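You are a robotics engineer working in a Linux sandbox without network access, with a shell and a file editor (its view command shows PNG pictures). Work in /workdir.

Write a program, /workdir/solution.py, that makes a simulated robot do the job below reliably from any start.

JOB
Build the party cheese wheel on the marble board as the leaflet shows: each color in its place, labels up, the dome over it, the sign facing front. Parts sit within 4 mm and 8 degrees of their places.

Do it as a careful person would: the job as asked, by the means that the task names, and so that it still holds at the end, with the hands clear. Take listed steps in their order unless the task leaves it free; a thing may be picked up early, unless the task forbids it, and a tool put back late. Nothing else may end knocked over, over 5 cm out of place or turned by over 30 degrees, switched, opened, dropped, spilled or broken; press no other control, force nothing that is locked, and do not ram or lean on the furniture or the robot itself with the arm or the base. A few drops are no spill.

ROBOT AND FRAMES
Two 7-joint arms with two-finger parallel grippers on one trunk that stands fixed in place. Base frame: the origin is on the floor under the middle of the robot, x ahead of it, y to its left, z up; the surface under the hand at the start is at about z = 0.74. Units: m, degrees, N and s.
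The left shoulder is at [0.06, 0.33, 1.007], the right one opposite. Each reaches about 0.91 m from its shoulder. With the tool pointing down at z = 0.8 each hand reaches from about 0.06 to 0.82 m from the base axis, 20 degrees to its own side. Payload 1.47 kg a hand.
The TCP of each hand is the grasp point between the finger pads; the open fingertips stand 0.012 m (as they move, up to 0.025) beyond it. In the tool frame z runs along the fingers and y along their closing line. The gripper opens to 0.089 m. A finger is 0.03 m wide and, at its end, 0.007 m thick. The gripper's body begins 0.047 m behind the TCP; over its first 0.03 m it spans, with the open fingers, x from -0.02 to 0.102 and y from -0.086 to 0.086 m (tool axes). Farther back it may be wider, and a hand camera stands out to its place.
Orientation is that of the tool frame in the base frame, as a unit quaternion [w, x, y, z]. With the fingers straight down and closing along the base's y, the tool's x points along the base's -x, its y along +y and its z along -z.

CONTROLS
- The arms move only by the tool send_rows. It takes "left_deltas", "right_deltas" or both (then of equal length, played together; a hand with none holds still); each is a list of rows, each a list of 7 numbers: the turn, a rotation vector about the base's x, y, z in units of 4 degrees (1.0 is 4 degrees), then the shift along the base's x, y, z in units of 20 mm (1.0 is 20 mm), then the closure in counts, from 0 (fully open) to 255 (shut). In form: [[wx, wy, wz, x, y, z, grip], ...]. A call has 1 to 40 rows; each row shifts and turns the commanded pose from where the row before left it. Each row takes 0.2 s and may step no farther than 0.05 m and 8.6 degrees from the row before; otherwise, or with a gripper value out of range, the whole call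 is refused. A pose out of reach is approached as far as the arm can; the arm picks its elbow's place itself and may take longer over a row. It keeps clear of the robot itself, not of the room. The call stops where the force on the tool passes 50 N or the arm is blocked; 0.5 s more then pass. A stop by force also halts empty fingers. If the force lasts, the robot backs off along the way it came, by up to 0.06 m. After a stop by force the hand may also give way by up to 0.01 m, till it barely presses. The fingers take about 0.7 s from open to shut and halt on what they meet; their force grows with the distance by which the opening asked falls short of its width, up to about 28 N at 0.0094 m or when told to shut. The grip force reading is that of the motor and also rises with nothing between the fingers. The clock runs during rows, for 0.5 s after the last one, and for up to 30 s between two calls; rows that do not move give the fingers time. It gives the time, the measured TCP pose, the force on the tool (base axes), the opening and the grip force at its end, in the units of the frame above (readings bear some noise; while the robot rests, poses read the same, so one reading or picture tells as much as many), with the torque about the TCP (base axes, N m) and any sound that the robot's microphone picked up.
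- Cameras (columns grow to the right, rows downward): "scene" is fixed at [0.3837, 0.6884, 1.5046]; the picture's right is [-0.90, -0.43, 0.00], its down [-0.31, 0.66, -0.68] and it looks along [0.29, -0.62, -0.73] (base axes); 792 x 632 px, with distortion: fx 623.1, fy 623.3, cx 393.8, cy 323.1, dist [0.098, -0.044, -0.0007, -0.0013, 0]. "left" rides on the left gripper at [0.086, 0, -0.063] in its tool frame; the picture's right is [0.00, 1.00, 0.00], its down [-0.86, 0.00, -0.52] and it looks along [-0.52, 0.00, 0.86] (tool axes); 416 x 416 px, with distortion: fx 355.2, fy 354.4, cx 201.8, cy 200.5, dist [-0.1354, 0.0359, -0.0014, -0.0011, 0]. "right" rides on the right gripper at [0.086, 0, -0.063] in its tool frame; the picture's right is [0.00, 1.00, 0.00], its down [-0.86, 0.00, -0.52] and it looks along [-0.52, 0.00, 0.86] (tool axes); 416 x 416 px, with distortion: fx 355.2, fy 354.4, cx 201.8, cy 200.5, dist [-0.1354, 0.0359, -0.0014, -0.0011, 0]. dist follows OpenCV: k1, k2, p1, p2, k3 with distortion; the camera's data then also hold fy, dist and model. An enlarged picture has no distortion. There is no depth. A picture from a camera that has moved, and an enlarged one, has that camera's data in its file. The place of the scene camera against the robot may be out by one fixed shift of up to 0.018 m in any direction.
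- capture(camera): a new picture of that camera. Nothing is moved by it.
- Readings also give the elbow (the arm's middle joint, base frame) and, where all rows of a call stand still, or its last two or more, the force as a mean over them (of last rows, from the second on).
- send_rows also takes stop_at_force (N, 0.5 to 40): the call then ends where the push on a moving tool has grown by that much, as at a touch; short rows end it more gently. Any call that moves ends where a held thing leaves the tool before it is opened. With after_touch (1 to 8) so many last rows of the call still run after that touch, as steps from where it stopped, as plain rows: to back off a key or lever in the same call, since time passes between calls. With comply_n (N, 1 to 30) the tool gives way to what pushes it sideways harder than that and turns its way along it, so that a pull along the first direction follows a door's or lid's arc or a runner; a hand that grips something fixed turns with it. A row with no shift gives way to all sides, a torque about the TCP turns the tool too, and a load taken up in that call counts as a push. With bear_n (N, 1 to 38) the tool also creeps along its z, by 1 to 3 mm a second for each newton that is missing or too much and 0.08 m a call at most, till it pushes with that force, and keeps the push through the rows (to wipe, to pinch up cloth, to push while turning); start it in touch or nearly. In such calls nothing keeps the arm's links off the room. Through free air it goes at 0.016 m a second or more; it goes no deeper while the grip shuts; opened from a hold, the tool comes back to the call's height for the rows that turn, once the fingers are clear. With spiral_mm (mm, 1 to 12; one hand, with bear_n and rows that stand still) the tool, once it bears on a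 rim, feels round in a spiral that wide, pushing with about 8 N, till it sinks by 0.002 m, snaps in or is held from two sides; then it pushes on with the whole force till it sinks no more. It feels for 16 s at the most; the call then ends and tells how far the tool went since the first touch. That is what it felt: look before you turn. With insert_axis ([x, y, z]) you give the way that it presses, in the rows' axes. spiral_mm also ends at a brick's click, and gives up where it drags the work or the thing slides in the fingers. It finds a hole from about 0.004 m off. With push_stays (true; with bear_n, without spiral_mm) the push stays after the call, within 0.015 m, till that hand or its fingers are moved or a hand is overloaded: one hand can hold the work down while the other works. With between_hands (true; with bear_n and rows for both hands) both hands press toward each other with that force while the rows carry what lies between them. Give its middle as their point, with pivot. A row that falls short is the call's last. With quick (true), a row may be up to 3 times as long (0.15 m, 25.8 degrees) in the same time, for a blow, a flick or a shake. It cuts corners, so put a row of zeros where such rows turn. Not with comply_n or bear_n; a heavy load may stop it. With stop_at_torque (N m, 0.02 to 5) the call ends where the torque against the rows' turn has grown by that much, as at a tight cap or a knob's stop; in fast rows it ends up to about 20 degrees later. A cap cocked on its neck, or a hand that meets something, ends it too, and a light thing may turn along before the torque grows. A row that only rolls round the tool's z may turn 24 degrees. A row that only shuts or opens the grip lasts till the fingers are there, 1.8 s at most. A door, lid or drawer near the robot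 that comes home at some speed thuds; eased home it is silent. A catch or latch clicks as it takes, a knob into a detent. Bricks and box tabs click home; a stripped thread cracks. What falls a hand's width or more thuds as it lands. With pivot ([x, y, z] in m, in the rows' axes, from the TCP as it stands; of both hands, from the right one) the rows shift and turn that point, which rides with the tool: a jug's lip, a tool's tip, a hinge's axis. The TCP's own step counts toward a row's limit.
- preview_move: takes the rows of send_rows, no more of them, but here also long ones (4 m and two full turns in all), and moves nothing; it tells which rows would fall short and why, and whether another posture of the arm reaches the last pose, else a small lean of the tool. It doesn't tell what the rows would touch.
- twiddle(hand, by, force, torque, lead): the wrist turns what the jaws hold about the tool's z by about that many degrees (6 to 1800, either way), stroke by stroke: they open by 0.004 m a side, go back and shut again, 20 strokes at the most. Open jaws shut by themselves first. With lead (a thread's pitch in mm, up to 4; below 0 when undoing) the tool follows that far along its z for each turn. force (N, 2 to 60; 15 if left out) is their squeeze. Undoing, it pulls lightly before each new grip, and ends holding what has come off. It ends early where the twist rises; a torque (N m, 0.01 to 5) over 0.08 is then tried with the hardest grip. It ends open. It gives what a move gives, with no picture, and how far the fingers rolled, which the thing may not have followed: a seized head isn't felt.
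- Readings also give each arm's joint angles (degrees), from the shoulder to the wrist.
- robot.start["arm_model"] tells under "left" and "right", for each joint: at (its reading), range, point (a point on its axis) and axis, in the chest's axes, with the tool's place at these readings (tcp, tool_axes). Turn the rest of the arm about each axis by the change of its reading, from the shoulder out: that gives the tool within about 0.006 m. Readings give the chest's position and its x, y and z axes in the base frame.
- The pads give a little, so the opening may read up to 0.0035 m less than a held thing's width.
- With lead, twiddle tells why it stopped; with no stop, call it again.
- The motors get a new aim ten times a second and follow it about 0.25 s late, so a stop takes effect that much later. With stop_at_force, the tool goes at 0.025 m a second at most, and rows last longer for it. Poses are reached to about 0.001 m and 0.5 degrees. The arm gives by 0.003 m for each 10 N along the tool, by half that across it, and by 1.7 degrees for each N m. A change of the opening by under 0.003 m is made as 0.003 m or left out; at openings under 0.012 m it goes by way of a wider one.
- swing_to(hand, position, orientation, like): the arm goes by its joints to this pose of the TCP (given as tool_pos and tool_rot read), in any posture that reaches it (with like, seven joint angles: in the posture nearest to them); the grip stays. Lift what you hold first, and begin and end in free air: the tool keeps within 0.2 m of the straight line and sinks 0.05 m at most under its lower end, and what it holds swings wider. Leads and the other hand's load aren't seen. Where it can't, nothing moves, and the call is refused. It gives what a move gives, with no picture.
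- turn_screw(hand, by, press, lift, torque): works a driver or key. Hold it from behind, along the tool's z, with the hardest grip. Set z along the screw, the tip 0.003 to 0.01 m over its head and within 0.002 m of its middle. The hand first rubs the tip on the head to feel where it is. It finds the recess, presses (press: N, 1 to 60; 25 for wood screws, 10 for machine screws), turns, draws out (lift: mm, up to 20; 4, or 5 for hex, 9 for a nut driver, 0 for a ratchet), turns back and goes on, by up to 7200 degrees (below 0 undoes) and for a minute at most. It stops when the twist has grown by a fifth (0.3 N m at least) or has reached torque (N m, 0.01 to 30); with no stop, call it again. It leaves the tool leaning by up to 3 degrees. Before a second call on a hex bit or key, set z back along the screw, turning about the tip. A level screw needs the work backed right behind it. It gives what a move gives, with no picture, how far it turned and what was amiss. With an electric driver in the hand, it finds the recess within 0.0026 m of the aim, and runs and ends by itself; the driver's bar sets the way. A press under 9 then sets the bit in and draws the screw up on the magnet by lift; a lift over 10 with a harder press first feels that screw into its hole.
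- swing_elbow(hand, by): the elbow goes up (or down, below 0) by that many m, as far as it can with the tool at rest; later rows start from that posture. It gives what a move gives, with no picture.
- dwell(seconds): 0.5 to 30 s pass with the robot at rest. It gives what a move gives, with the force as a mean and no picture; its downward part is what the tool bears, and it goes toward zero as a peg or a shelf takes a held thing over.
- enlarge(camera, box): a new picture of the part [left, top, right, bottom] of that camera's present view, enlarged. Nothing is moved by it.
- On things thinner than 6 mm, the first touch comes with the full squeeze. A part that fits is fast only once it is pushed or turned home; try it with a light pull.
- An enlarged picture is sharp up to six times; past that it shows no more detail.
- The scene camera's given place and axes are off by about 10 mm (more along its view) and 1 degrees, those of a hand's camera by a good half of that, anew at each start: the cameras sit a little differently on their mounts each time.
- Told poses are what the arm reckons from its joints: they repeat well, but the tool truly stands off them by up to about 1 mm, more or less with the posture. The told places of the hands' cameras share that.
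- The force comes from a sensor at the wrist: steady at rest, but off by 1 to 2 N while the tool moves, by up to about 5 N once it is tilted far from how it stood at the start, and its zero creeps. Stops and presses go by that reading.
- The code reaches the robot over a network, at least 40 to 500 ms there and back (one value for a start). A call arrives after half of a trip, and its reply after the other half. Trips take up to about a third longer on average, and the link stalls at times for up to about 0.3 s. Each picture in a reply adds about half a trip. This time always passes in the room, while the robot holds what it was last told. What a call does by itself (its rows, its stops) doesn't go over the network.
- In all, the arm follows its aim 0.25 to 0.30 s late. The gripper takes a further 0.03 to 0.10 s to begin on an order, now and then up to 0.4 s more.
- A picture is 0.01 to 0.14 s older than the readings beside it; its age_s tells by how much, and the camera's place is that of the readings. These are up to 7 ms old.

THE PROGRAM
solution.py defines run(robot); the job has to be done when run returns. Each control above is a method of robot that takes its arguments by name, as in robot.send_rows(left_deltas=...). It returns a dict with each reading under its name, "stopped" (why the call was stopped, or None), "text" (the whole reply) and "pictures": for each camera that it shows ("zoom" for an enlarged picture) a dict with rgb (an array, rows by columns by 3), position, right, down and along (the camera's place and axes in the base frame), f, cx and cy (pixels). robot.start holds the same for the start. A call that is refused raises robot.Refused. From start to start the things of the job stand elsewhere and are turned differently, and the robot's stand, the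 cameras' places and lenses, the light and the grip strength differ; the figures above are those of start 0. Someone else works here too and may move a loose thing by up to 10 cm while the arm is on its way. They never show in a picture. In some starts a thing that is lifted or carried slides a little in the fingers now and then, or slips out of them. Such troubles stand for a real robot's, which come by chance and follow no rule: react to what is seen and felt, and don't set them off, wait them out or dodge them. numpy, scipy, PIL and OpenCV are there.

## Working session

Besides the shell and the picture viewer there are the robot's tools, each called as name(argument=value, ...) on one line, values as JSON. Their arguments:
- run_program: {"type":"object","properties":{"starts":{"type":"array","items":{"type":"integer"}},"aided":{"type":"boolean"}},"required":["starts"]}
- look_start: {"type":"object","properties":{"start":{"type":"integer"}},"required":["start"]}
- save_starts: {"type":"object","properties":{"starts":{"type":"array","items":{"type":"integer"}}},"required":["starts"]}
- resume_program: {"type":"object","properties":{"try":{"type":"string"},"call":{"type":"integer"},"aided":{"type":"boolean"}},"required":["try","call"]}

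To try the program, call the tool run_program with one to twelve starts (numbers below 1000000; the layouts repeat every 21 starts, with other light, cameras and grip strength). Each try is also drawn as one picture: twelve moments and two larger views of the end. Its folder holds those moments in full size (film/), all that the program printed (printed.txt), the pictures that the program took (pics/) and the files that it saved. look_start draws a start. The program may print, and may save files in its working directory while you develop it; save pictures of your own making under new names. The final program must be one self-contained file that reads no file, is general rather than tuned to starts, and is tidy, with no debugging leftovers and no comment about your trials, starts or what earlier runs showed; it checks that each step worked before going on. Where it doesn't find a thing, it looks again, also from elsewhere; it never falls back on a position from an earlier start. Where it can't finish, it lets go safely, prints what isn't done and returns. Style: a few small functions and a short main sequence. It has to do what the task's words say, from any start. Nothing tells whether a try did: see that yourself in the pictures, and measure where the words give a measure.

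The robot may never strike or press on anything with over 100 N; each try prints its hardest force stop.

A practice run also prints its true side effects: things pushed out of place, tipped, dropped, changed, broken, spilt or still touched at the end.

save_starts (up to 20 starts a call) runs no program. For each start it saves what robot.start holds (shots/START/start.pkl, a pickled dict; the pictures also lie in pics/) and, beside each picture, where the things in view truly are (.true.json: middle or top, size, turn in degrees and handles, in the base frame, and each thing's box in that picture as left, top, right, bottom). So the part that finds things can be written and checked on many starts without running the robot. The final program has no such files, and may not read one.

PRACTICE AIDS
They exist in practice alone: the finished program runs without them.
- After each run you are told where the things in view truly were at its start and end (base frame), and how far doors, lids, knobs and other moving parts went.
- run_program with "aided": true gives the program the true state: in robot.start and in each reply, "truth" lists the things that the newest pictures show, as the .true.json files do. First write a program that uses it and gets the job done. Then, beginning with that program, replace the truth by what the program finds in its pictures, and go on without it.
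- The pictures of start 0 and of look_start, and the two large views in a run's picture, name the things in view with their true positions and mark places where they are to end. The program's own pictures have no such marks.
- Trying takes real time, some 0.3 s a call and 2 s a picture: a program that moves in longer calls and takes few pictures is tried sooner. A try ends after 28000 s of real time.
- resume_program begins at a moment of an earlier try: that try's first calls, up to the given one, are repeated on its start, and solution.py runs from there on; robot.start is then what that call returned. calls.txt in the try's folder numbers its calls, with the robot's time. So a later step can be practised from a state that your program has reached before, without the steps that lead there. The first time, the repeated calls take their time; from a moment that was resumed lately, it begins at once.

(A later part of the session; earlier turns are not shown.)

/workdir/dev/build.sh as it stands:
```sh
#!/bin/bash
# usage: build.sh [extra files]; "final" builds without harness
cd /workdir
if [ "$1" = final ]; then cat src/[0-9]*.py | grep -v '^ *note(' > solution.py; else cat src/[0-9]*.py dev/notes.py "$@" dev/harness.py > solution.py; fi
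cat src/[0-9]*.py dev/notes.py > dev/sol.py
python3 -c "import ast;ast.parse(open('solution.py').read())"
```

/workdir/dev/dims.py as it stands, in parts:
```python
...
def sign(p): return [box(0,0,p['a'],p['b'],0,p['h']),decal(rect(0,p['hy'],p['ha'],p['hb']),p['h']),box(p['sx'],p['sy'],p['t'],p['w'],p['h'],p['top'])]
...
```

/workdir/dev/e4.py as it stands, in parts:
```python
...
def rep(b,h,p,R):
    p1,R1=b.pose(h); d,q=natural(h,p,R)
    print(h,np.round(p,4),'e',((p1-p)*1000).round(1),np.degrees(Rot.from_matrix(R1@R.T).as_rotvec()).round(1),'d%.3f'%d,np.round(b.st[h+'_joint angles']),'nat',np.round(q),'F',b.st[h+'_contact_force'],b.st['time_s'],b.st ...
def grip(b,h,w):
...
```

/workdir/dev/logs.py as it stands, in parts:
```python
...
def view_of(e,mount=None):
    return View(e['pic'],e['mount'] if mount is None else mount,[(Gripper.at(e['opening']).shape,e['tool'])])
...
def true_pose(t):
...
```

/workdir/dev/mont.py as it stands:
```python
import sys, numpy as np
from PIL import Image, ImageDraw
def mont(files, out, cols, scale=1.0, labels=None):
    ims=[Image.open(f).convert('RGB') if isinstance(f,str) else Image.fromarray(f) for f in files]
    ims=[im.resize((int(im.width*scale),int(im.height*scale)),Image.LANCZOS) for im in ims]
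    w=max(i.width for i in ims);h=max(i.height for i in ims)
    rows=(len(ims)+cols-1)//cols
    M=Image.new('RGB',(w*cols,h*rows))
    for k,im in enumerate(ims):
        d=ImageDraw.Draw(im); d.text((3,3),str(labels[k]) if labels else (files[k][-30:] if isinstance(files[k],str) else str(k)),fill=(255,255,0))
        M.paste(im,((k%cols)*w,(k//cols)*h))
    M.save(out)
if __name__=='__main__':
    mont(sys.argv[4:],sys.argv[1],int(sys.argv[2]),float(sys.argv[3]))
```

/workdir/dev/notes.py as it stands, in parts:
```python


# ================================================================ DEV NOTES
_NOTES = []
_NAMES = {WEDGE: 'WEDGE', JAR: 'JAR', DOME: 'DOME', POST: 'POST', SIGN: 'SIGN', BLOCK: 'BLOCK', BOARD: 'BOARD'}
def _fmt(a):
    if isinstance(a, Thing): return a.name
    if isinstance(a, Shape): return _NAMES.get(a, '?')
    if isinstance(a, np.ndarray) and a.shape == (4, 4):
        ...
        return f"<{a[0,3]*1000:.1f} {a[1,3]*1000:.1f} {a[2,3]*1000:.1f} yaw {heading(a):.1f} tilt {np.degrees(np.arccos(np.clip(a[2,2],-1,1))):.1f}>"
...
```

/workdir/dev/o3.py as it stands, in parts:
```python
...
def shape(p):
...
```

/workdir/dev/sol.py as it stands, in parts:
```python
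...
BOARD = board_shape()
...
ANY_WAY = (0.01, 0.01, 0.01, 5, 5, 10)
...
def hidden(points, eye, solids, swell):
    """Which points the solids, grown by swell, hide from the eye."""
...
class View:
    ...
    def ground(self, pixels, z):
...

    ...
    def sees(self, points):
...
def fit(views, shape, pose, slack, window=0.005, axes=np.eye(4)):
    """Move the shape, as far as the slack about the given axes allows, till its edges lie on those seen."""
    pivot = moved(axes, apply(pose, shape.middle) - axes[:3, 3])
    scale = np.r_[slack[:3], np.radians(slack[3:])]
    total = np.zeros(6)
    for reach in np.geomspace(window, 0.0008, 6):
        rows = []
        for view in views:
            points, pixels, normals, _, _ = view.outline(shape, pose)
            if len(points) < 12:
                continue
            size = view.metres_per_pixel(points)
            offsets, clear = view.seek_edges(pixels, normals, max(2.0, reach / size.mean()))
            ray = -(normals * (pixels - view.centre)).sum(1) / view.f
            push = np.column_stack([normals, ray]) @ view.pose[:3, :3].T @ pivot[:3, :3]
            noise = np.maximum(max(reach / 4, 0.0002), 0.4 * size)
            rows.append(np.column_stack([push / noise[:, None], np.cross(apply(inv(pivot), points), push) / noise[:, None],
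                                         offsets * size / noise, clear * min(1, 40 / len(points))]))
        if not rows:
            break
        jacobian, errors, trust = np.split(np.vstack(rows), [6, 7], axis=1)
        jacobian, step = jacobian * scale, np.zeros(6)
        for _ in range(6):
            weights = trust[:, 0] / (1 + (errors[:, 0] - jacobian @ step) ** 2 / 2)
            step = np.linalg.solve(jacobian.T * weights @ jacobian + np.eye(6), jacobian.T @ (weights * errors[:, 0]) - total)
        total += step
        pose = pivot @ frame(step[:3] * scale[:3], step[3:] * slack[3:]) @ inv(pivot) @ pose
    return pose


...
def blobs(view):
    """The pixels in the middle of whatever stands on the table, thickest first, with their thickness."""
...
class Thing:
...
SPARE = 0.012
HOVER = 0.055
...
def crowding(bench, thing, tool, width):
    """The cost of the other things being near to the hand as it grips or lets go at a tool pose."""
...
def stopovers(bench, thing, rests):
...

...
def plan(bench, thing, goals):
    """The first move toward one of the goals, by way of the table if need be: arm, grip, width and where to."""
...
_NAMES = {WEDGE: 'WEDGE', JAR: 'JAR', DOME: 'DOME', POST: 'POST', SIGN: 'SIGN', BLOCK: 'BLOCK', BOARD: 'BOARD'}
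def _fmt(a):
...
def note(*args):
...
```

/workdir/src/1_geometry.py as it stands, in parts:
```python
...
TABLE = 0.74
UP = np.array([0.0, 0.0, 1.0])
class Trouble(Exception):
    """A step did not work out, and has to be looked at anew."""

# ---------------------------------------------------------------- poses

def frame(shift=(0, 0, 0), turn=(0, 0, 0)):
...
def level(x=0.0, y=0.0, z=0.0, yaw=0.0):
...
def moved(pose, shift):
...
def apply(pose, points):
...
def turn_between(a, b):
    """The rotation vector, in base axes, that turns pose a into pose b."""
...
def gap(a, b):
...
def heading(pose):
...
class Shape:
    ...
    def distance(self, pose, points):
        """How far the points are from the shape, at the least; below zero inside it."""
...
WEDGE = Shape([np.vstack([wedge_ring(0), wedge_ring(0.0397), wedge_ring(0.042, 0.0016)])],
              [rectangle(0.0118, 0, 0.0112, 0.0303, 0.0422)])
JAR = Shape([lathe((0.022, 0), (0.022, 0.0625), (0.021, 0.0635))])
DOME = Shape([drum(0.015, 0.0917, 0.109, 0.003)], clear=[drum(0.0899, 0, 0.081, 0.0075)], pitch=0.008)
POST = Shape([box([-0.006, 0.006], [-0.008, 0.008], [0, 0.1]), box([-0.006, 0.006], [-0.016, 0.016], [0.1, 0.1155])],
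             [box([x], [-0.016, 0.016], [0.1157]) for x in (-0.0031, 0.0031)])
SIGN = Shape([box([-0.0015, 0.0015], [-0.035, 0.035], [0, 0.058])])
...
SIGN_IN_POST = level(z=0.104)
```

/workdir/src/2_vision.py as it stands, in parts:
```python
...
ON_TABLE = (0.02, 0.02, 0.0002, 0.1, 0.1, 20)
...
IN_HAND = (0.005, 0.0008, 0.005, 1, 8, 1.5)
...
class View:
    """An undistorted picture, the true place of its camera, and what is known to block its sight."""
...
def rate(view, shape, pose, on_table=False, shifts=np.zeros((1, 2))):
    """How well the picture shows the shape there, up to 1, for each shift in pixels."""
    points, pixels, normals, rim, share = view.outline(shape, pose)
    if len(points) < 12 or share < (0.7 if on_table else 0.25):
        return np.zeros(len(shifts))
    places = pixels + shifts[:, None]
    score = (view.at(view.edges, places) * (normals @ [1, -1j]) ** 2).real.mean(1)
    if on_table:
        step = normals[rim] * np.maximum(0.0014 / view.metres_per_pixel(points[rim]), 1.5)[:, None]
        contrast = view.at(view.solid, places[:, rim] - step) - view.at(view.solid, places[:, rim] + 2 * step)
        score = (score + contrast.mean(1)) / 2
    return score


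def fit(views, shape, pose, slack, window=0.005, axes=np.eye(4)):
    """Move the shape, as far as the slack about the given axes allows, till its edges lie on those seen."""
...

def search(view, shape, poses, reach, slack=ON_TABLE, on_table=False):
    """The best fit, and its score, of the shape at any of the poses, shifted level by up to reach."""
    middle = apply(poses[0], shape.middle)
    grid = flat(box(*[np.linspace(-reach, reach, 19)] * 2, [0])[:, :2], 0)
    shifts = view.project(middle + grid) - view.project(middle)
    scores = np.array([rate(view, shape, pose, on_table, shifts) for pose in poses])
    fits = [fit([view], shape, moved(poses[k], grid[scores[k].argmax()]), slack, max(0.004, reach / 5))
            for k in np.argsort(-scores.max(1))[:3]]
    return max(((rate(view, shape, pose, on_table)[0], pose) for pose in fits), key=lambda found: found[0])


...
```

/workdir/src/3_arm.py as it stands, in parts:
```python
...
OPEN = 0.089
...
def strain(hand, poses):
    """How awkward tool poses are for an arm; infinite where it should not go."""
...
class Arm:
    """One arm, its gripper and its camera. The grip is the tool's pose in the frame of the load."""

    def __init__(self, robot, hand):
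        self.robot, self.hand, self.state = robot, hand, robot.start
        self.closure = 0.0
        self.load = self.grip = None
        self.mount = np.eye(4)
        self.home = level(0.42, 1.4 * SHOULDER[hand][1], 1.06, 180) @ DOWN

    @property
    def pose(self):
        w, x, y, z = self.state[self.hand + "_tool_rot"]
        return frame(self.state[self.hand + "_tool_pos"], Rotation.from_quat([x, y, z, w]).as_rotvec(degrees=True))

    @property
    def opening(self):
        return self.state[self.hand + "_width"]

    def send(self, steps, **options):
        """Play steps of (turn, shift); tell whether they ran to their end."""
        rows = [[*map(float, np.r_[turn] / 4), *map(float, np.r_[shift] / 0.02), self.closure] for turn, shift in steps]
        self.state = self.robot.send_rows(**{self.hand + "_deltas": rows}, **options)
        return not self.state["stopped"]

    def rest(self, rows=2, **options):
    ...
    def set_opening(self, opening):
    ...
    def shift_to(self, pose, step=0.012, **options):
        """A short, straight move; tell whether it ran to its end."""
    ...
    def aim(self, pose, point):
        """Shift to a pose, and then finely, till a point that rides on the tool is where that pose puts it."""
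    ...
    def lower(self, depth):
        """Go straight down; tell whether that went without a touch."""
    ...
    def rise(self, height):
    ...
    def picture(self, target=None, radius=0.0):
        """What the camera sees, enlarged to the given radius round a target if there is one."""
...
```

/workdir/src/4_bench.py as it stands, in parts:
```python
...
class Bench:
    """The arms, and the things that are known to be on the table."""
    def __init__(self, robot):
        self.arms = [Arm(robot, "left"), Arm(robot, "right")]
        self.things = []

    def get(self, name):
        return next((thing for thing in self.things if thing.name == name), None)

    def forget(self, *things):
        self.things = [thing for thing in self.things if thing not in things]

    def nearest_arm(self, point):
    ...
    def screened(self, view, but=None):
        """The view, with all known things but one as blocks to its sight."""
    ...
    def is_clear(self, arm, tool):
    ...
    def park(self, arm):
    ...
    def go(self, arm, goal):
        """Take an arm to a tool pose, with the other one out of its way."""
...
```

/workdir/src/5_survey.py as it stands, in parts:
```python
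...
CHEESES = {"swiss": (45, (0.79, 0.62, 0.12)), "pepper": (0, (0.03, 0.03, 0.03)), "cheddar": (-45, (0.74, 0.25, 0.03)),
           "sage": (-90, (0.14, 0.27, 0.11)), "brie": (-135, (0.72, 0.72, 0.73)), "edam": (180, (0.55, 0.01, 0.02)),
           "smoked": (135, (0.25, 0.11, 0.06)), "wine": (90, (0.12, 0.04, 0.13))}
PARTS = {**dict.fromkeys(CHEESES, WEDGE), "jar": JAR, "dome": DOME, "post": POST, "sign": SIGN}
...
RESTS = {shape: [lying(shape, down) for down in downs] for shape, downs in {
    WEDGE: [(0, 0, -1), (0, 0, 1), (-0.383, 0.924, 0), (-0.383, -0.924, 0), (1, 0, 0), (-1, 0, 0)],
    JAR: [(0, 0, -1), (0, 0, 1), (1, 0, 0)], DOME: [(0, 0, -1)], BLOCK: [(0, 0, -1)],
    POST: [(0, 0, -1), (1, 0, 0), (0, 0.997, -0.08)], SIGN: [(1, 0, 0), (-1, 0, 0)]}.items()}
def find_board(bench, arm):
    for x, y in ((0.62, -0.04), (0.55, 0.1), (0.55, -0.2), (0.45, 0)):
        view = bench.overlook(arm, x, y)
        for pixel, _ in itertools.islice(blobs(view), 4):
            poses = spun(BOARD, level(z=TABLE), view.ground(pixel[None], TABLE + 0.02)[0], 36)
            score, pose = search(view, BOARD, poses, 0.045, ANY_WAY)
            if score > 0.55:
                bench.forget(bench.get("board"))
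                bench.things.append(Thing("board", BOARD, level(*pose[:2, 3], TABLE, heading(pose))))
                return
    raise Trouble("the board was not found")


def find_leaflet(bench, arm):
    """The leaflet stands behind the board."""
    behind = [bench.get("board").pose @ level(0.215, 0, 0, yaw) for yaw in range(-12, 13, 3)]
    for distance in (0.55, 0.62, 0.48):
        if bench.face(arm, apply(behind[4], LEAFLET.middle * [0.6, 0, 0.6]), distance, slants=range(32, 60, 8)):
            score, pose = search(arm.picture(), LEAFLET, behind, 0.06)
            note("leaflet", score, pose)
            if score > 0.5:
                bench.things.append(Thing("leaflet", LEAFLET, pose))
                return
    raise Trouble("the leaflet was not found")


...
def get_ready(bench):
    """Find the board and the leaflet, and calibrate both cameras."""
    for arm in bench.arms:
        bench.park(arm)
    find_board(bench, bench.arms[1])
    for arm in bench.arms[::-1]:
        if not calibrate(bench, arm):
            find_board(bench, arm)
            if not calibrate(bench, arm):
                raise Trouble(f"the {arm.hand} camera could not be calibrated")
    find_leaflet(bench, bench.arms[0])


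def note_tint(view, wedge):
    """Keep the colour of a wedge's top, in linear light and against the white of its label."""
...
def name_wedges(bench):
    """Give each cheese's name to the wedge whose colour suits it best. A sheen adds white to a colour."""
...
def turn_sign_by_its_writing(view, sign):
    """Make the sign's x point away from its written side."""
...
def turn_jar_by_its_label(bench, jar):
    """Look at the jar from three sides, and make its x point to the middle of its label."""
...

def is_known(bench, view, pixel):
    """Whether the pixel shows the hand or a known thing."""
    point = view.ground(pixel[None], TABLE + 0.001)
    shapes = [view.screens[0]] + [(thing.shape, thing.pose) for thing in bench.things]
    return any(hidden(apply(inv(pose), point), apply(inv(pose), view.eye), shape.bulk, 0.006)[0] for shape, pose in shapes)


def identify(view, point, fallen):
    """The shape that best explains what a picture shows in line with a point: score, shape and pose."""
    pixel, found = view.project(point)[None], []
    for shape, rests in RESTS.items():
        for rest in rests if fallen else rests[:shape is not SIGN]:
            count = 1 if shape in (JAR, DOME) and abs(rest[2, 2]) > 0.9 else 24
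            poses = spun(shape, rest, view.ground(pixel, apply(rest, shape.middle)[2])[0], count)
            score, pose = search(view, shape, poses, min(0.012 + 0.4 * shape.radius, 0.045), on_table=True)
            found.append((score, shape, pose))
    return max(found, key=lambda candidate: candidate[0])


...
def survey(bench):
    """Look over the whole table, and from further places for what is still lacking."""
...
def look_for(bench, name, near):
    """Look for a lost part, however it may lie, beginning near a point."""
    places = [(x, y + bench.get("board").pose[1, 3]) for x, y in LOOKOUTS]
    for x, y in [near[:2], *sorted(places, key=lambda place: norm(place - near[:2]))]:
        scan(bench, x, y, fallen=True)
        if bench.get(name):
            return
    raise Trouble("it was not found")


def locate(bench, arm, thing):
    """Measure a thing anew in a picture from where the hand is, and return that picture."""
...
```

```bash
cd /workdir && python3 - <<'EOF'
p='/workdir/src/2_vision.py'
s=open(p).read()
s=s.replace('''    if len(points) < 12 or share < (0.7 if on_table else 0.25):''','''    if len(points) < 12 or share < (0.7 if on_table else 0.25 * (len(points) < 60)):''')
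s=s.replace('''slack=ON_TABLE, on_table=False):''','''slack=ON_TABLE, on_table=False, axes=np.eye(4)):''')
s=s.replace('''slack, max(0.004, reach / 5))''','''slack, max(0.004, reach / 5), axes)''')
open(p,'w').write(s)
p='/workdir/src/4_bench.py'
s=open(p).read()
s=s.replace('''        self.things = []

''','''        self.things = []
        self.last_seen = {}

''',1)
s=s.replace('''    def forget(self, *things):
''','''    def forget(self, *things):
        self.last_seen.update({thing.name: thing.middle for thing in things if thing})
''')
open(p,'w').write(s)
EOF
cat > src/7_handling.py <<'EOF'


# ---------------------------------------------------------------- handling

# How deep each part goes into its seat, and where to feel for the seat when the part stands on its rim.
SINK = {WEDGE: 0.012, JAR: 0.008, DOME: 0.012, POST: 0.022, SIGN: 0.012}
NUDGES = 0.0007 * np.array([(0, 0, 0), (0, 0, 0), (1, 0, 0), (-1, 0, 0), (0, 1, 0), (0, -1, 0), (2, 0, 0), (-2, 0, 0)])


def seats(bench, name):
    """The poses in which a part is in its place."""
    board = bench.get("board").pose
    if name in CHEESES:
        return [board @ level(yaw=CHEESES[name][0]) @ level(0.0545, 0, 0.02)]
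    if name == "jar":
        return [board @ level(z=0.02, yaw=180)]
    if name == "dome":
        return [board @ level(z=0.02, yaw=yaw) for yaw in range(0, 360, 15)]
    if name == "post":
        return [board @ level(0.1235, 0, 0.024, yaw) for yaw in (0, 180)]
    post = bench.get("post").pose
    return [post @ SIGN_IN_POST @ level(yaw=0 if post[:3, 0] @ board[:3, 0] > 0 else 180)]


def in_place(bench, name):
    thing = bench.get(name)
    if not thing or name == "sign" and not in_place(bench, "post"):
        return False
    return any(distance < 0.0035 and angle < 7.6 for distance, angle in (gap(thing.pose, seat) for seat in seats(bench, name)))


def check_identity(bench, view, thing):
    """Make sure that a wedge is the cheese it was taken for, and that the sign faces the way it seemed to."""
    name, pose = thing.name, thing.pose
    if thing.shape is WEDGE:
        note_tint(view, thing)
        name_wedges(bench)
    elif thing.shape is SIGN:
        turn_sign_by_its_writing(view, thing)
    if thing.name != name or thing.pose is not pose:
        raise Trouble("it looks different from near by")


def pick(bench, arm, thing, grip, width):
    """Look at a thing from above it and again with the fingers round it, then grip and lift it."""
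    contact = apply(inv(grip), thing.shape.middle)
    arm.set_opening(width + SPARE)
    bench.go(arm, moved(thing.pose @ grip, HOVER * UP))
    check_identity(bench, locate(bench, arm, thing), thing)
    arm.aim(moved(thing.pose @ grip, HOVER * UP), contact)
    top = arm.pose
    try:
        if not arm.lower(HOVER):
            raise Trouble("the fingers met something")
        locate(bench, arm, thing)
        if gap(arm.pose, thing.pose @ grip)[0] > 0.005:
            raise Trouble("it is not between the fingers")
        arm.aim(thing.pose @ grip, contact)
        arm.set_opening(0)
        note("gripped", thing, arm.opening, width)
        if not -0.004 < arm.opening - width < 0.003:
            raise Trouble("the grip did not take")
    except Trouble:
        arm.set_opening(width + SPARE)
        arm.shift_to(top)
        raise
    arm.load, arm.grip, arm.width = thing, grip, arm.opening
    arm.rise(0.03)


def measure_load(bench, arm, base):
    """Measure, in one picture, how the load sits in the fingers and where its seat's base is."""
    thing, tool = arm.load, arm.pose
    expected = tool @ inv(arm.grip)
    view = bench.screened(arm.picture(apply(expected, thing.shape.middle * 0.5), 0.035 + thing.shape.radius), thing)
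    pose = fit([view], thing.shape, expected, IN_HAND, 0.003, tool)
    score = rate(view, thing.shape, pose)[0]
    if score < 0.55:
        pads = tool @ level(z=0.015)
        slid = [moved(pads @ frame(turn=(0, angle, 0)) @ inv(pads) @ expected, -drop * UP)
                for angle in range(-30, 31, 5) for drop in (0, 0.005, 0.01)]
        score, pose = max((score, pose), search(view, thing.shape, slid, 0.005, IN_HAND, axes=tool), key=lambda found: found[0])
    note("in hand", thing, score, (inv(tool) @ pose - inv(arm.grip))[:3, 3] * 1000, turn_between(inv(arm.grip), inv(tool) @ pose))
    if score < 0.4:
        raise Trouble("it is not seen in the fingers")
    thing.pose, arm.grip = pose, inv(pose) @ tool
    if base:
        measure_base(bench, view, base)


def measure_base(bench, view, base):
    slack = (0.003, 0.003, 0.0002, 1, 1, 2) if base.shape is POST else (0.003, 0.003, 0.0002, 0.01, 0.01, 1)
    score, pose = search(bench.screened(view, base), base.shape, [base.pose], 0.004, slack)
    note("base", base, score, pose)
    if score < 0.35:
        raise Trouble(f"the {base.name} is not where it was")
    base.pose = pose if base.shape is POST else level(*pose[:2, 3], TABLE, heading(pose))


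def support(bench, thing, pose):
    """What a thing at this pose stands in, if not on the table."""
    under = pose[None, :3, 3] - 0.005 * UP
    return next((other for other in bench.things if other is not thing and other.shape.distance(other.pose, under)[0] < 0), None)


def lower_into(arm, goal, sink):
    """Lower the load till it touches; return how far it then is above its goal."""
    def height():
        return (arm.pose @ inv(arm.grip) - goal)[2, 3]

    foot = inv(arm.grip)[:3, 3]
    arm.aim(moved(goal @ arm.grip, height() * UP), foot)
    if arm.lower(height() - sink - 0.004):
        arm.aim(moved(goal @ arm.grip, (sink + 0.004) * UP), foot)
        arm.lower(height() + 0.005)
    if not arm.holds:
        raise Trouble("it slipped from the fingers")
    note("lowered", arm.load, height() * 1000, np.array(arm.state[arm.hand + "_contact_force"]))
    return height()


def let_go(arm, pose):
    thing, arm.load, arm.grip = arm.load, None, None
    thing.pose = pose
    arm.set_opening(arm.opening + SPARE)
    arm.rise(HOVER)


def put(bench, arm, goal):
    """Carry the load over its goal, look, and set it down; try again while it stands on a rim."""
    thing = arm.load
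    base = support(bench, thing, goal)
    sink = SINK[thing.shape] if base else 0.0
    # The dark post is seen better beside its dark socket than over it.
    aside = goal[:3, 1] * np.sign(goal[1, 1]) * (0.036 if arm.hand == "left" else -0.036) * bool(base and thing.shape is POST)
    for nudge in NUDGES:
        over = next(pose for pose in (moved(goal @ arm.grip, height * UP) for height in np.arange(0.02, 0.3, 0.005))
                    if bench.is_clear(arm, pose))
        if nudge is not None and (arm.pose - over)[2, 3] < -0.005 and norm((arm.pose - over)[:2, 3]) < 0.01:
            arm.rise((over - arm.pose)[2, 3])
        bench.go(arm, moved(over, aside))
        offset = inv(base.pose) @ goal if base else None
        measure_load(bench, arm, base)
        goal = base.pose @ offset if base else goal
        if lower_into(arm, moved(goal, goal[:3, :3] @ nudge), sink) < 0.004:
            let_go(arm, goal)
            locate(bench, arm, thing)
            return
    raise Trouble("it does not go in")


def put_aside(bench, arm):
    """Set the load down on the nearest free place that the grip allows."""
    thing = arm.load
    poses = np.array(stopovers(bench, thing, RESTS[thing.shape][:1]))
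    costs = strain(arm.hand, poses @ arm.grip) + [5 * gap(arm.pose, pose @ arm.grip)[0] + gap(arm.pose, pose @ arm.grip)[1] / 90 for pose in poses]
    for index in np.argsort(costs):
        if costs[index] + crowding(bench, thing, poses[index] @ arm.grip, arm.width) < np.inf:
            bench.go(arm, moved(poses[index] @ arm.grip, 0.03 * UP))
            break
    arm.lower(arm.pose[2, 3] - TABLE)
    let_go(arm, arm.pose @ inv(arm.grip))
    bench.forget(thing)


def free_hands(bench):
    """After trouble: set down what is still held, and forget the place of what was lost."""
    for arm in bench.arms:
        if arm.load:
            arm.rest(3)
        if arm.holds:
            arm.shift_to(moved(arm.pose, 0.03 * UP))
            put_aside(bench, arm)
        elif arm.load:
            arm.load.pose = arm.pose @ inv(arm.grip)
            bench.forget(arm.load)
            arm.load = arm.grip = None
            arm.rise(HOVER)
            arm.set_opening(OPEN)


def move_on(bench, thing):
    """Make one move toward a part's place. What has fallen over is first stood up on the table."""
    if thing.shape is JAR and thing.upright:
        turn_jar_by_its_label(bench, thing)
    goals = seats(bench, thing.name) if thing.upright or thing.shape is SIGN else stopovers(bench, thing, RESTS[thing.shape][:1])
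    arm, grip, width, goal = plan(bench, thing, goals)
    pick(bench, arm, thing, grip, width)
    put(bench, arm, goal)


def build_in(bench, name):
    """Bring a part to its place, looking for it and starting over as often as is needed."""
    for _ in range(12):
        try:
            free_hands(bench)
            if not bench.get(name):
                look_for(bench, name, bench.last_seen.get(name, bench.get("board").middle))
            if in_place(bench, name):
                return
            move_on(bench, bench.get(name))
        except Trouble as trouble:
            print(f"{name}: {trouble}")
    raise Trouble(f"the {name} could not be placed")


def run(robot):
    bench = Bench(robot)
    try:
        get_ready(bench)
        survey(bench)
        for name in PARTS:
            build_in(bench, name)
    except Trouble as trouble:
        print(f"Stopped: {trouble}.")
    free_hands(bench)
    for arm in bench.arms:
        bench.park(arm)
    undone = [name for name in PARTS if not in_place(bench, name)]
    print("Not in place: " + ", ".join(undone) if undone else "The party wheel is built.")
EOF
python3 - <<'EOF'
p='/workdir/src/3_arm.py'
s=open(p).read()
s=s.replace("self.load = self.grip = None\n","self.load = self.grip = self.width = None\n")
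s=s.replace('''    def send(self, steps''','''    @property
    def holds(self):
        return self.load is not None and self.opening > self.width - 0.006

    def send(self, steps''')
open(p,'w').write(s)
EOF
cat > dev/harness.py <<'EOF'


# ================================================================ DEV HARNESS
import pickle as _pickle, time as _time, traceback as _tb, builtins as _bi, sys as _sys
_LOG = []
_TAG = ['']
_SHORT = []
def print(*a):
    t = ' '.join(str(x) for x in a)
    note('PRINT', t); _SHORT.append(t[:90])
_View_init = View.__init__
def _view_init(self, picture, mount, screens):
    _View_init(self, picture, mount, screens)
    self.picture = picture
View.__init__ = _view_init
_Bench_init = Bench.__init__
def _bench_init(self, robot):
    global _B
    _Bench_init(self, robot); _B = self
Bench.__init__ = _bench_init
_Arm_picture = Arm.picture
def _picture(self, target=None, radius=0.0):
    view = _Arm_picture(self, target, radius)
    f = _sys._getframe(1); callers = []
    while f and len(callers) < 3: callers.append(f.f_code.co_name); f = f.f_back
    pic = dict(view.picture); pic['rgb'] = cv2.imencode('.png', pic['rgb'])[1]
    _LOG.append(dict(hand=self.hand, tag=_TAG[0], caller='<'.join(callers), pic=pic, mount=self.mount.copy(), tool=self.pose, opening=self.opening,
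                     target=None if target is None else np.array(target), radius=radius, truth=_R.last_truth, call=_R.calls,
                     things=[(t.name, _NAMES.get(t.shape, 'LEAFLET'), t.pose.copy()) for t in _B.things],
                     load=self.load.name if self.load else None, grip=self.grip))
    return view
Arm.picture = _picture
class _Robot:
    def __init__(self, robot):
        self._r = robot; self.start = robot.start; self.Refused = robot.Refused; self.calls = 0; self.last_truth = robot.start.get('truth'); self.states = []
    def __getattr__(self, name):
        f = getattr(self._r, name)
        def call(**k):
            self.calls += 1
            try:
                r = f(**k)
            except self.Refused as e:
                note('REFUSED', name, str(e)[:300]); raise
            if r.get('truth') is not None: self.last_truth = r['truth']
            if name != 'enlarge': self.states.append((self.calls, name, k, {a: b for a, b in r.items() if a not in ('pictures', 'text', 'truth')}))
            if r.get('stopped') and 'as much as was asked' not in r['stopped']: note('STOPPED', name, r['stopped'][:300])
            for l in r.get('text', '').split('\n'):
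                if 'sound' in l or 'heard' in l: note('SOUND', l[:200])
            return r
        return call
_run = run
def run(robot):
    global _R
    _R = _Robot(robot)
    t = _time.process_time()
    try:
        _run(_R)
    except Exception:
        note(_tb.format_exc()); _SHORT.append('CRASH ' + _tb.format_exc()[-300:])
    finally:
        _pickle.dump(_LOG, open('log.pkl', 'wb'))
        _pickle.dump(_R.states, open('states.pkl', 'wb'))
        note('calls', _R.calls, 'pictures', len(_LOG), 'cpu', round(_time.process_time() - t))
        open('notes.txt', 'w').write('\n'.join(_NOTES) + '\n')
        _bi.print(' | '.join(_SHORT[-8:]))
EOF
dev/build.sh
```

```text
(no output)
```

run_program(starts=[0], aided=true)

```text
start 0: the program ran to its end; ended at 1634 s after 1258 calls; force stops 0; side effects: none; picture: runs/010_start0/film.png
truly, at the start (base frame, m): edam cheese piece middle [0.631, -0.155, 0.762], turned 6.0 degrees; brie cheese piece middle [0.638, 0.313, 0.762], turned 101.0 degrees; sage cheese piece middle [0.467, -0.08, 0.762], turned 45.0 degrees; cheddar cheese piece middle [0.552, 0.412, 0.762], turned -73.0 degrees; pepper cheese piece middle [0.491, 0.214, 0.762], turned 127.0 degrees; swiss cheese piece middle [0.515, -0.24, 0.762], turned -141.0 degrees; wine cheese piece middle [0.663, -0.283, 0.762], turned -113.0 degrees; smoked cheese piece middle [0.715, 0.159, 0.762], turned 162.0 degrees; fig jam jar middle [0.597, -0.366, 0.772], turned -75.0 degrees; cheese dome middle [0.8, 0.36, 0.794], turned -89.0 degrees; sign post middle [0.657, -0.347, 0.798], turned -152.0 degrees; wheel price sign middle [0.78, -0.335, 0.779], turned -94.0 degrees; marble board middle [0.668, 0.005, 0.763], turned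 -90.0 degrees
truly, at the end (base frame, m): brie cheese piece middle [0.638, 0.313, 0.762], turned 101.0 degrees; cheddar cheese piece middle [0.552, 0.412, 0.762], turned -73.0 degrees; pepper cheese piece middle [0.491, 0.214, 0.762], turned 127.0 degrees; swiss cheese piece middle [0.515, -0.24, 0.762], turned -141.0 degrees; smoked cheese piece middle [0.715, 0.159, 0.762], turned 162.0 degrees; cheese dome middle [0.8, 0.36, 0.794], turned -89.0 degrees; wheel price sign middle [0.78, -0.335, 0.779], turned -94.0 degrees
swiss: it was not found | swiss: it was not found | swiss: it was not found | swiss: it was not found | swiss: it was not found | swiss: it was not found | Stopped: the swiss could not be placed. | Not in place: swiss, pepper, cheddar, sage, brie, edam, smoked, wine, jar, dome, post, sig
```

```bash
cd /workdir; head -60 runs/010_start0/notes.txt | cut -c1-200; tail -3 runs/010_start0/notes.txt | cut -c1-200
```

```text
[c32 p4] mount right 4 [0.0043, -0.0081, 0.0018, 0.0449, -0.1768, -0.0977, 0.6502, 0.0056, -0.4046] 0.1496
[c58 p8] mount left 4 [-0.0012, 0.0008, -0.0072, -0.1599, 0.1636, 0.0154, 0.6496, 0.0053, -0.6102] 0.1433
[c63 p9] leaflet 0.9665 <850.3 -59.8 739.8 yaw 0.6 tilt 0.2>
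[c226 p34] PRINT swiss: it was not found
[c320 p47] PRINT swiss: it was not found
[c413 p60] PRINT swiss: it was not found
[c506 p73] PRINT swiss: it was not found
[c600 p86] PRINT swiss: it was not found
[c693 p99] PRINT swiss: it was not found
[c786 p112] PRINT swiss: it was not found
[c880 p125] PRINT swiss: it was not found
[c974 p138] PRINT swiss: it was not found
[c1067 p151] PRINT swiss: it was not found
[c1161 p164] PRINT swiss: it was not found
[c1255 p177] PRINT swiss: it was not found
[c1255 p177] PRINT Stopped: the swiss could not be placed.
[c1258 p177] PRINT Not in place: swiss, pepper, cheddar, sage, brie, edam, smoked, wine, jar, dome, post, sign
[c1258 p177] calls 1258 pictures 178 cpu 11
[c1255 p177] PRINT Stopped: the swiss could not be placed.
[c1258 p177] PRINT Not in place: swiss, pepper, cheddar, sage, brie, edam, smoked, wine, jar, dome, post, sign
[c1258 p177] calls 1258 pictures 178 cpu 11
```

```bash
cd /workdir && python3 - <<'EOF'
p='/workdir/src/5_survey.py'
s=open(p).read()
old=s[s.index("def is_known"):s.index("def identify")]
new='''def is_known(bench, view, pixel):
    """Whether the pixel shows the fingers or a known thing."""
    point = view.ground(pixel[None], TABLE + 0.001)
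    fingers, tool = view.screens[0]
    bodies = [(fingers.opaque, tool)] + [(thing.shape.bulk, thing.pose) for thing in bench.things]
    return any(hidden(apply(inv(pose), point), apply(inv(pose), view.eye), solids, 0.004)[0] for solids, pose in bodies)


'''
open('/tmp/old_is_known.py','w').write(old)
s=s.replace(old,new)
open(p,'w').write(s)
EOF
dev/build.sh; cd dev; cat > o6.py <<'EOF'
from logs import *
import sol,time,sys
L=load('010_start0')
class R: start={}
b=Bench(R)
b.things=[Thing(n,getattr(sol,s),p) for n,s,p in L[10]['things']]
ns=dict(vars(sol)); exec(open('/tmp/old_is_known.py').read(),ns)
ims=[]
for k in range(10,16):
    e=L[k]; v=view_of(e); im=e['pic']['rgb'].copy(); t=time.time()
    B=list(itertools.islice(blobs(v),80))
    print(k,len(B),'known old',sum(ns['is_known'](b,v,p) for p,_ in B),'new',sum(is_known(b,v,p) for p,_ in B))
    for pixel,th in B:
        col=(0,0,0)
        if th>.008 and (np.abs(pixel - v.size / 2) < 0.45 * v.size).all() and not is_known(b,v,pixel):
            pt=v.ground(pixel[None],TABLE+.03)[0]
            sc,sh,pose=identify(v,pt,False)
            print('   ',pixel,round(th,3),round(sc,2),sol._fmt(sh),sol._fmt(pose))
            col=(255,0,0)
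            if sc>.55: b.things.append(Thing('x',sh,pose)); col=(0,255,0)
        cv2.circle(im,pixel.tolist(),3,col,-1)
    ims+=[im,np.repeat((v.solid*255).astype(np.uint8)[...,None],3,2)]
mont(ims,'m1.png',4,1)
EOF
python3 o6.py
```

```text
10 38 known old 38 new 29
    [189 145] 0.193 0.69 DOME <801.1 359.5 740.3 yaw 2.7 tilt 0.1>
    [147 344] 0.058 0.93 WEDGE <551.6 415.1 740.0 yaw -162.5 tilt 0.0>
    [335 218] 0.057 0.79 WEDGE <713.8 157.4 740.1 yaw 71.2 tilt 0.0>
    [289 386] 0.057 0.87 WEDGE <487.9 215.5 740.0 yaw 38.6 tilt 0.0>
    [222 275] 0.049 0.78 WEDGE <636.7 314.1 740.0 yaw 11.4 tilt 0.0>
    [362  65] 0.043 0.41 BLOCK <916.4 118.2 740.0 yaw -88.4 tilt 0.0>
11 27 known old 27 new 27
12 21 known old 21 new 12
    [310  38] 0.058 0.93 WEDGE <514.7 -244.5 740.1 yaw 128.6 tilt 0.0>
    [238 134] 0.051 0.82 WEDGE <466.9 -81.4 740.0 yaw -46.9 tilt 0.0>
13 49 known old 49 new 42
    [350 217] 0.059 0.83 WEDGE <628.7 -155.6 740.0 yaw -84.4 tilt 0.0>
    [390  72] 0.059 0.46 WEDGE <782.1 -265.5 740.0 yaw -12.2 tilt 0.0>
    [370  80] 0.058 0.46 WEDGE <782.3 -264.5 740.0 yaw -14.3 tilt 0.0>
14 48 known old 48 new 37
    [221 175] 0.061 0.98 BLOCK <782.9 -311.1 740.1 yaw -4.3 tilt 0.0>
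    [238 327] 0.05 0.84 JAR <596.3 -364.7 739.9 yaw 11.8 tilt 0.0>
    [170 270] 0.048 0.85 WEDGE <663.5 -281.4 740.0 yaw 156.1 tilt 0.0>
    [222 280] 0.018 0.78 POST <657.0 -346.4 740.0 yaw 116.4 tilt 0.0>
15 32 known old 32 new 32
```

View /workdir/dev/m1.png

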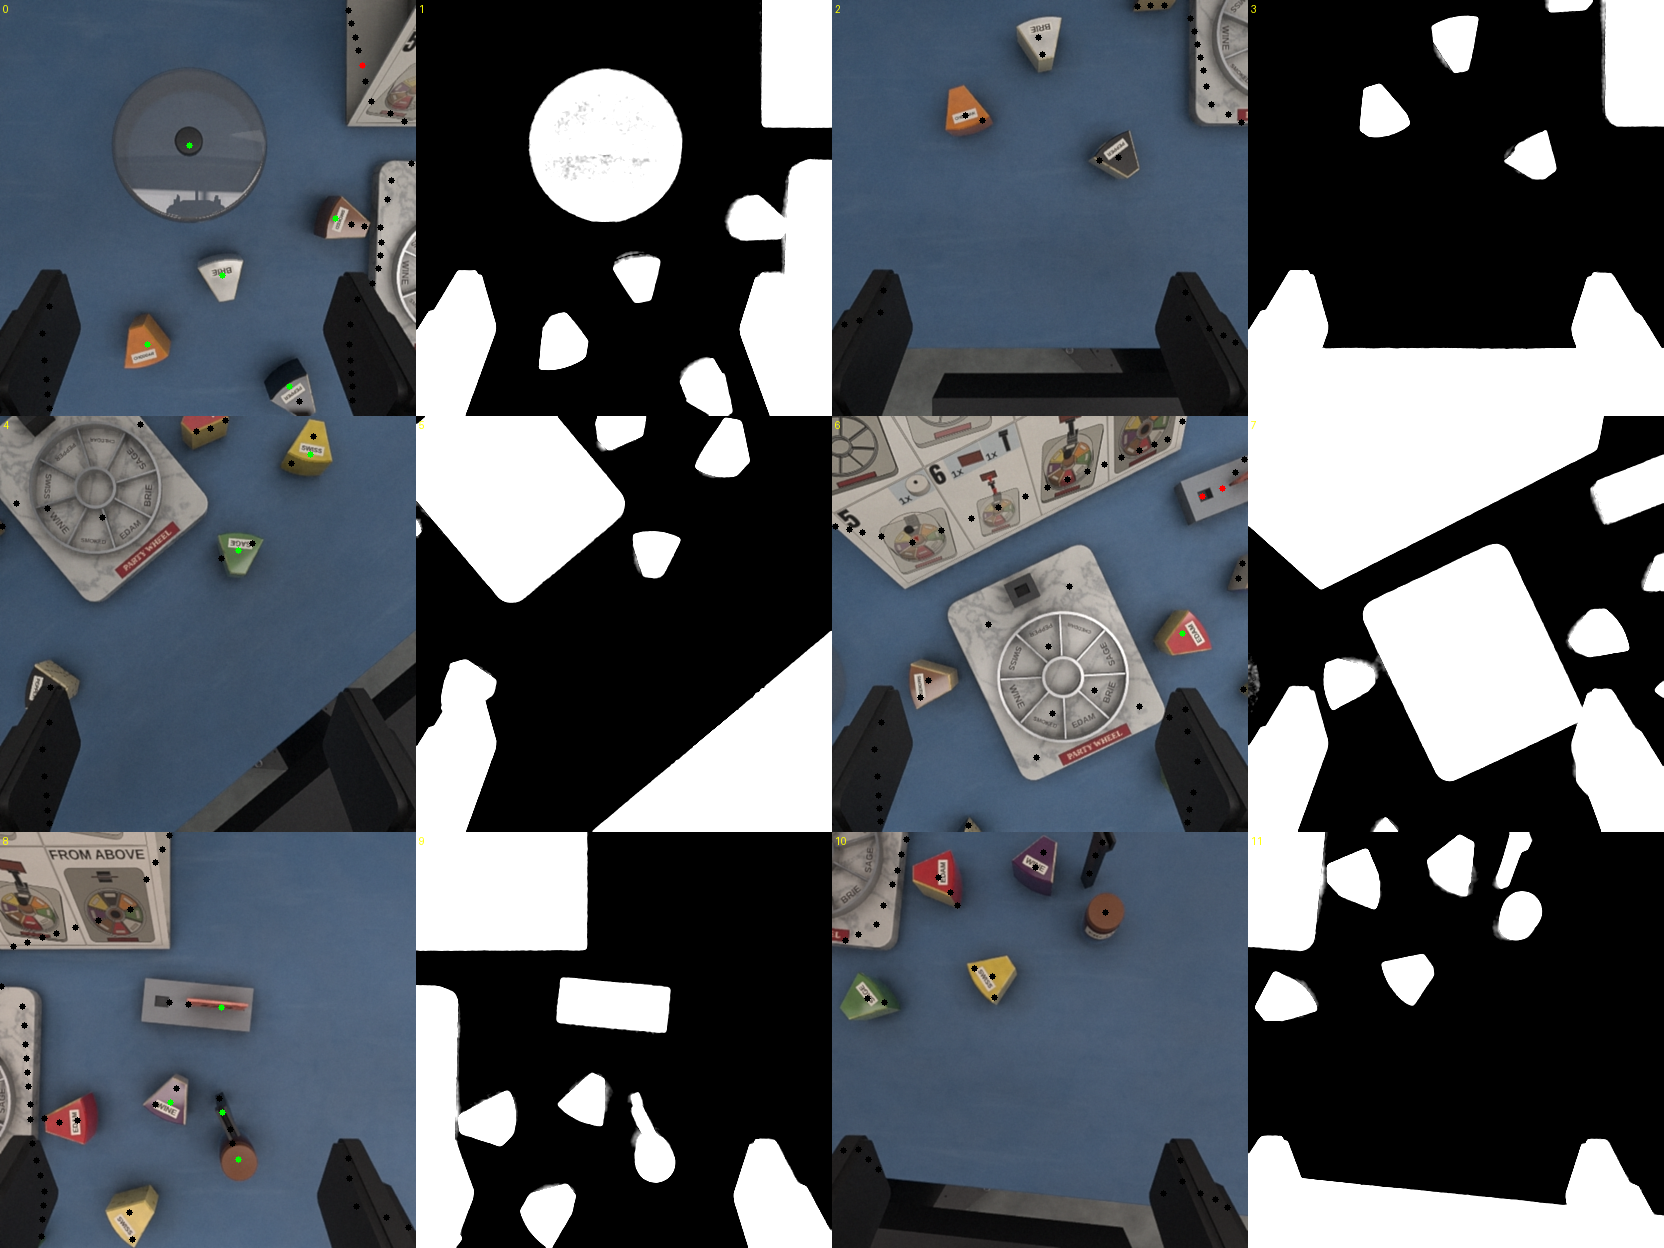

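```bash
cd /workdir/dev && cat > o7.py <<'EOF'
from logs import *
import sol,sys
for s in ('009_start0','009_start7'):
    L=load(s)
    tb=[t for e in L for t in e['truth'] if 'board' in t['name']][0]; P=true_pose(tb)[1]
    for hand in ('left','right'):
        M=[e for e in L if e['hand']==hand][-1]['mount']
        S=[]
        for k,e in enumerate(L):
            if e['hand']!=hand: continue
            v=view_of(e,M)
            if not v.sees(apply(P,BOARD.skin)).mean()>.6: continue
            sc,p=search(v,BOARD,[P],.01,ANY_WAY); p=fit([v],BOARD,p,ANY_WAY,.002)
            print(s,hand,k,e['tag'],'f',round(v.f),'dist',round(norm(v.eye-P[:3,3]),3),'slant',round(np.degrees(np.arccos(-v.pose[2,2]))),round(sc,2),((p-P)[:3,3]*1000).round(1),turn_between(P,p).round(2))
            S.append((v.told,apply(inv(v.pose)@p,BOARD.skin[::5])))
        for free in (0,1):
            def mis(x):
                mount=frame(x[:3],x[3:6]); place=level(*x[6:8],TABLE,x[8])
                o=[]
                for told,b in S:
                    a=apply(inv(told@mount)@place,BOARD.skin[::5]); o.append((1+x[9]*free)*a[:,:2]/a[:,2:]-b[:,:2]/b[:,2:])
                return np.r_[np.ravel(o)/.01,x[:3]/.008,x[3:6]/.5,x[9]/.05]
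            r=least_squares(mis,np.r_[np.zeros(6),P[:2,3],0,0],x_scale='jac'); print('    ',r.x.round(4),r.fun.std().round(3))
EOF
python3 o7.py
```

```text
009_start0 left 0  f 322 dist 0.449 slant 0 0.93 [ 2.   0.2 -0.2] [-0.42  0.33 -0.73]
009_start0 left 1 cal f 339 dist 0.351 slant 0 0.93 [ 1.   0.4 -2. ] [-0.19 -0.84 -0.7 ]
009_start0 left 2 cal f 363 dist 0.364 slant 16 0.91 [ 1.6 -0.5 -2.8] [-0.1  -0.53 -0.63]
009_start0 left 3 cal f 322 dist 0.311 slant 0 0.93 [ 1.   0.2 -1.4] [-0.08 -0.72 -0.71]
009_start0 left 4 cal f 362 dist 0.363 slant 16 0.94 [0.5 0.6 1.4] [ 0.15  0.59 -0.76]
     [-0.0017 -0.0008 -0.0084 -0.4448  0.2147  0.0406  0.65    0.0053 -0.6308
  0.    ] 0.145
     [-1.700e-03 -8.000e-04 -8.300e-03 -4.451e-01  2.155e-01  4.060e-02
  6.500e-01  5.300e-03 -6.308e-01 -2.000e-04] 0.145
009_start0 right 5 cal f 339 dist 0.344 slant 1 0.93 [ 1.2  0.5 -1.3] [ 0.13 -0.65  0.3 ]
009_start0 right 6 cal f 363 dist 0.357 slant 16 0.91 [ 0.8 -0.2  1.4] [-0.33  0.41  0.25]
009_start0 right 7 cal f 322 dist 0.304 slant 1 0.94 [ 1.6  0.4 -0.9] [-0.03 -0.46  0.28]
009_start0 right 8 cal f 362 dist 0.358 slant 17 0.86 [ 2.5  1.4 -2. ] [ 0.43 -0.54  0.26]
009_start0 right 9 over f 322 dist 0.444 slant 0 0.93 [ 1.3  0.6 -1.8] [-0.   -1.33  0.26]
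     [ 4.900e-03 -9.700e-03  4.000e-04 -2.171e-01 -2.697e-01 -1.066e-01
  6.505e-01  5.700e-03 -3.995e-01  0.000e+00] 0.15
     [ 0.0049 -0.0096  0.0018 -0.2063 -0.2656 -0.1063  0.6505  0.0057 -0.3998
 -0.0043] 0.149
009_start7 left 0  f 322 dist 0.448 slant 0 0.92 [ 0.2 -0.2 -0.7] [-0.2  -0.03 -0.77]
009_start7 left 1 cal f 339 dist 0.349 slant 0 0.93 [-0.6  0.  -2.8] [-0.24 -1.06 -0.77]
009_start7 left 2 cal f 364 dist 0.366 slant 9 0.95 [-1.3  0.  -0.1] [ 0.62  0.51 -0.66]
009_start7 left 3 cal f 322 dist 0.309 slant 0 0.92 [-0.6  0.2 -2. ] [ 0.25 -0.89 -0.73]
009_start7 left 4 cal f 363 dist 0.366 slant 8 0.93 [-1.2  0.1  0.6] [ 0.09  0.98 -0.74]
     [ 0.0058  0.008  -0.0064 -0.2607  0.4565  0.1944  0.5978  0.0048 -0.2968
  0.    ] 0.157
     [ 0.0059  0.008  -0.0072 -0.2607  0.4464  0.194   0.5978  0.0048 -0.2966
  0.0025] 0.157
009_start7 right 5 cal f 339 dist 0.356 slant 0 0.93 [ 1.3  0.4 -0.8] [-0.01 -0.59 -0.06]
009_start7 right 6 cal f 363 dist 0.374 slant 8 0.93 [ 1.   0.7 -1.2] [ 0.34 -0.45 -0.07]
009_start7 right 7 cal f 322 dist 0.317 slant 0 0.93 [ 0.8  0.2 -0.1] [ 0.   -0.45 -0.07]
009_start7 right 8 cal f 363 dist 0.374 slant 8 0.93 [ 1.2  0.2 -1.1] [ 0.38 -0.21 -0.02]
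009_start7 right 9 over f 322 dist 0.464 slant 0 0.93 [ 0.5  0.3 -0.8] [-0.31 -1.11 -0.06]
009_start7 right 21 over f 322 dist 0.494 slant 0 0.85 [ 0.9 -0.   1.8] [-0.75 -0.6  -0.22]
     [ 0.0026 -0.0015 -0.0124  0.0071 -0.1435  0.019   0.5998  0.0053  0.0295
  0.    ] 0.115
     [ 2.600e-03 -1.500e-03 -1.250e-02  8.700e-03 -1.410e-01  1.900e-02
  5.998e-01  5.300e-03  2.950e-02  5.000e-04] 0.115
```

```bash
cd /workdir && python3 - <<'EOF'
import re
def sub(p,a,b,n=1):
    s=open(p).read(); assert a in s,(p,a); open(p,'w').write(s.replace(a,b) if n==0 else s.replace(a,b,n))
sub('src/1_geometry.py','''# ---------------------------------------------------------------- poses''','''class GiveUp(Exception):
    """The job cannot be finished."""


# ---------------------------------------------------------------- poses''')
sub('src/5_survey.py','raise Trouble("it was not found")','raise GiveUp(f"the {name} was not found")')
sub('src/5_survey.py','raise Trouble("the board was not found")','raise GiveUp("the board was not found")')
sub('src/5_survey.py','raise Trouble("the leaflet was not found")','raise GiveUp("the leaflet was not found")')
sub('src/5_survey.py','raise Trouble(f"the {arm.hand} camera','raise GiveUp(f"the {arm.hand} camera')
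sub('src/7_handling.py','raise Trouble(f"the {name} could not be placed")','raise GiveUp(f"the {name} could not be placed")')
sub('src/7_handling.py','''    except Trouble as trouble:
        print(f"Stopped''','''    except (Trouble, GiveUp) as trouble:
        print(f"Stopped''')
sub('src/7_handling.py','for _ in range(12):','for _ in range(6):')
EOF
cat > dev/ed.py <<'EOF'
def sub(p,a,b,n=1):
    p='/workdir/src/'+p if not p.startswith('/') else p
    s=open(p).read(); assert a in s,(p,a); open(p,'w').write(s.replace(a,b) if n==0 else s.replace(a,b,n))
def block(p,start,end,new):
    p='/workdir/src/'+p
    s=open(p).read(); i=s.index(start); j=s.index(end,i+1) if end else len(s); open(p,'w').write(s[:i]+new+s[j:])
EOF
dev/build.sh
```

```text
(no output)
```

run_program(starts=[0], aided=true)

```text
start 0: the program ran to its end; ended at 368 s after 273 calls; force stops 0; side effects: none; picture: runs/011_start0/film.png
truly, at the start (base frame, m): edam cheese piece middle [0.631, -0.155, 0.762], turned 6.0 degrees; brie cheese piece middle [0.638, 0.313, 0.762], turned 101.0 degrees; sage cheese piece middle [0.467, -0.08, 0.762], turned 45.0 degrees; cheddar cheese piece middle [0.552, 0.412, 0.762], turned -73.0 degrees; pepper cheese piece middle [0.491, 0.214, 0.762], turned 127.0 degrees; swiss cheese piece middle [0.515, -0.24, 0.762], turned -141.0 degrees; wine cheese piece middle [0.663, -0.283, 0.762], turned -113.0 degrees; smoked cheese piece middle [0.715, 0.159, 0.762], turned 162.0 degrees; fig jam jar middle [0.597, -0.366, 0.772], turned -75.0 degrees; cheese dome middle [0.8, 0.36, 0.794], turned -89.0 degrees; sign post middle [0.657, -0.347, 0.798], turned -152.0 degrees; wheel price sign middle [0.78, -0.335, 0.779],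 turned -94.0 degrees; marble board middle [0.668, 0.005, 0.763], turned -90.0 degrees
truly, at the end (base frame, m): brie cheese piece middle [0.638, 0.313, 0.762], turned 101.0 degrees; cheddar cheese piece middle [0.552, 0.412, 0.762], turned -73.0 degrees; pepper cheese piece middle [0.491, 0.214, 0.762], turned 127.0 degrees; swiss cheese piece middle [0.6, 0.18, 0.762], turned 151.0 degrees; smoked cheese piece middle [0.715, 0.159, 0.762], turned 162.0 degrees; cheese dome middle [0.8, 0.36, 0.794], turned -89.0 degrees; wheel price sign middle [0.78, -0.335, 0.779], turned -94.0 degrees
swiss: it does not go in | swiss: no grip takes it there | swiss: no grip takes it there | swiss: no grip takes it there | swiss: no grip takes it there | swiss: no grip takes it there | Stopped: the swiss could not be placed. | Not in place: swiss, pepper, cheddar, sage, brie, edam, smoked, wine, jar, dome, post, sig
```

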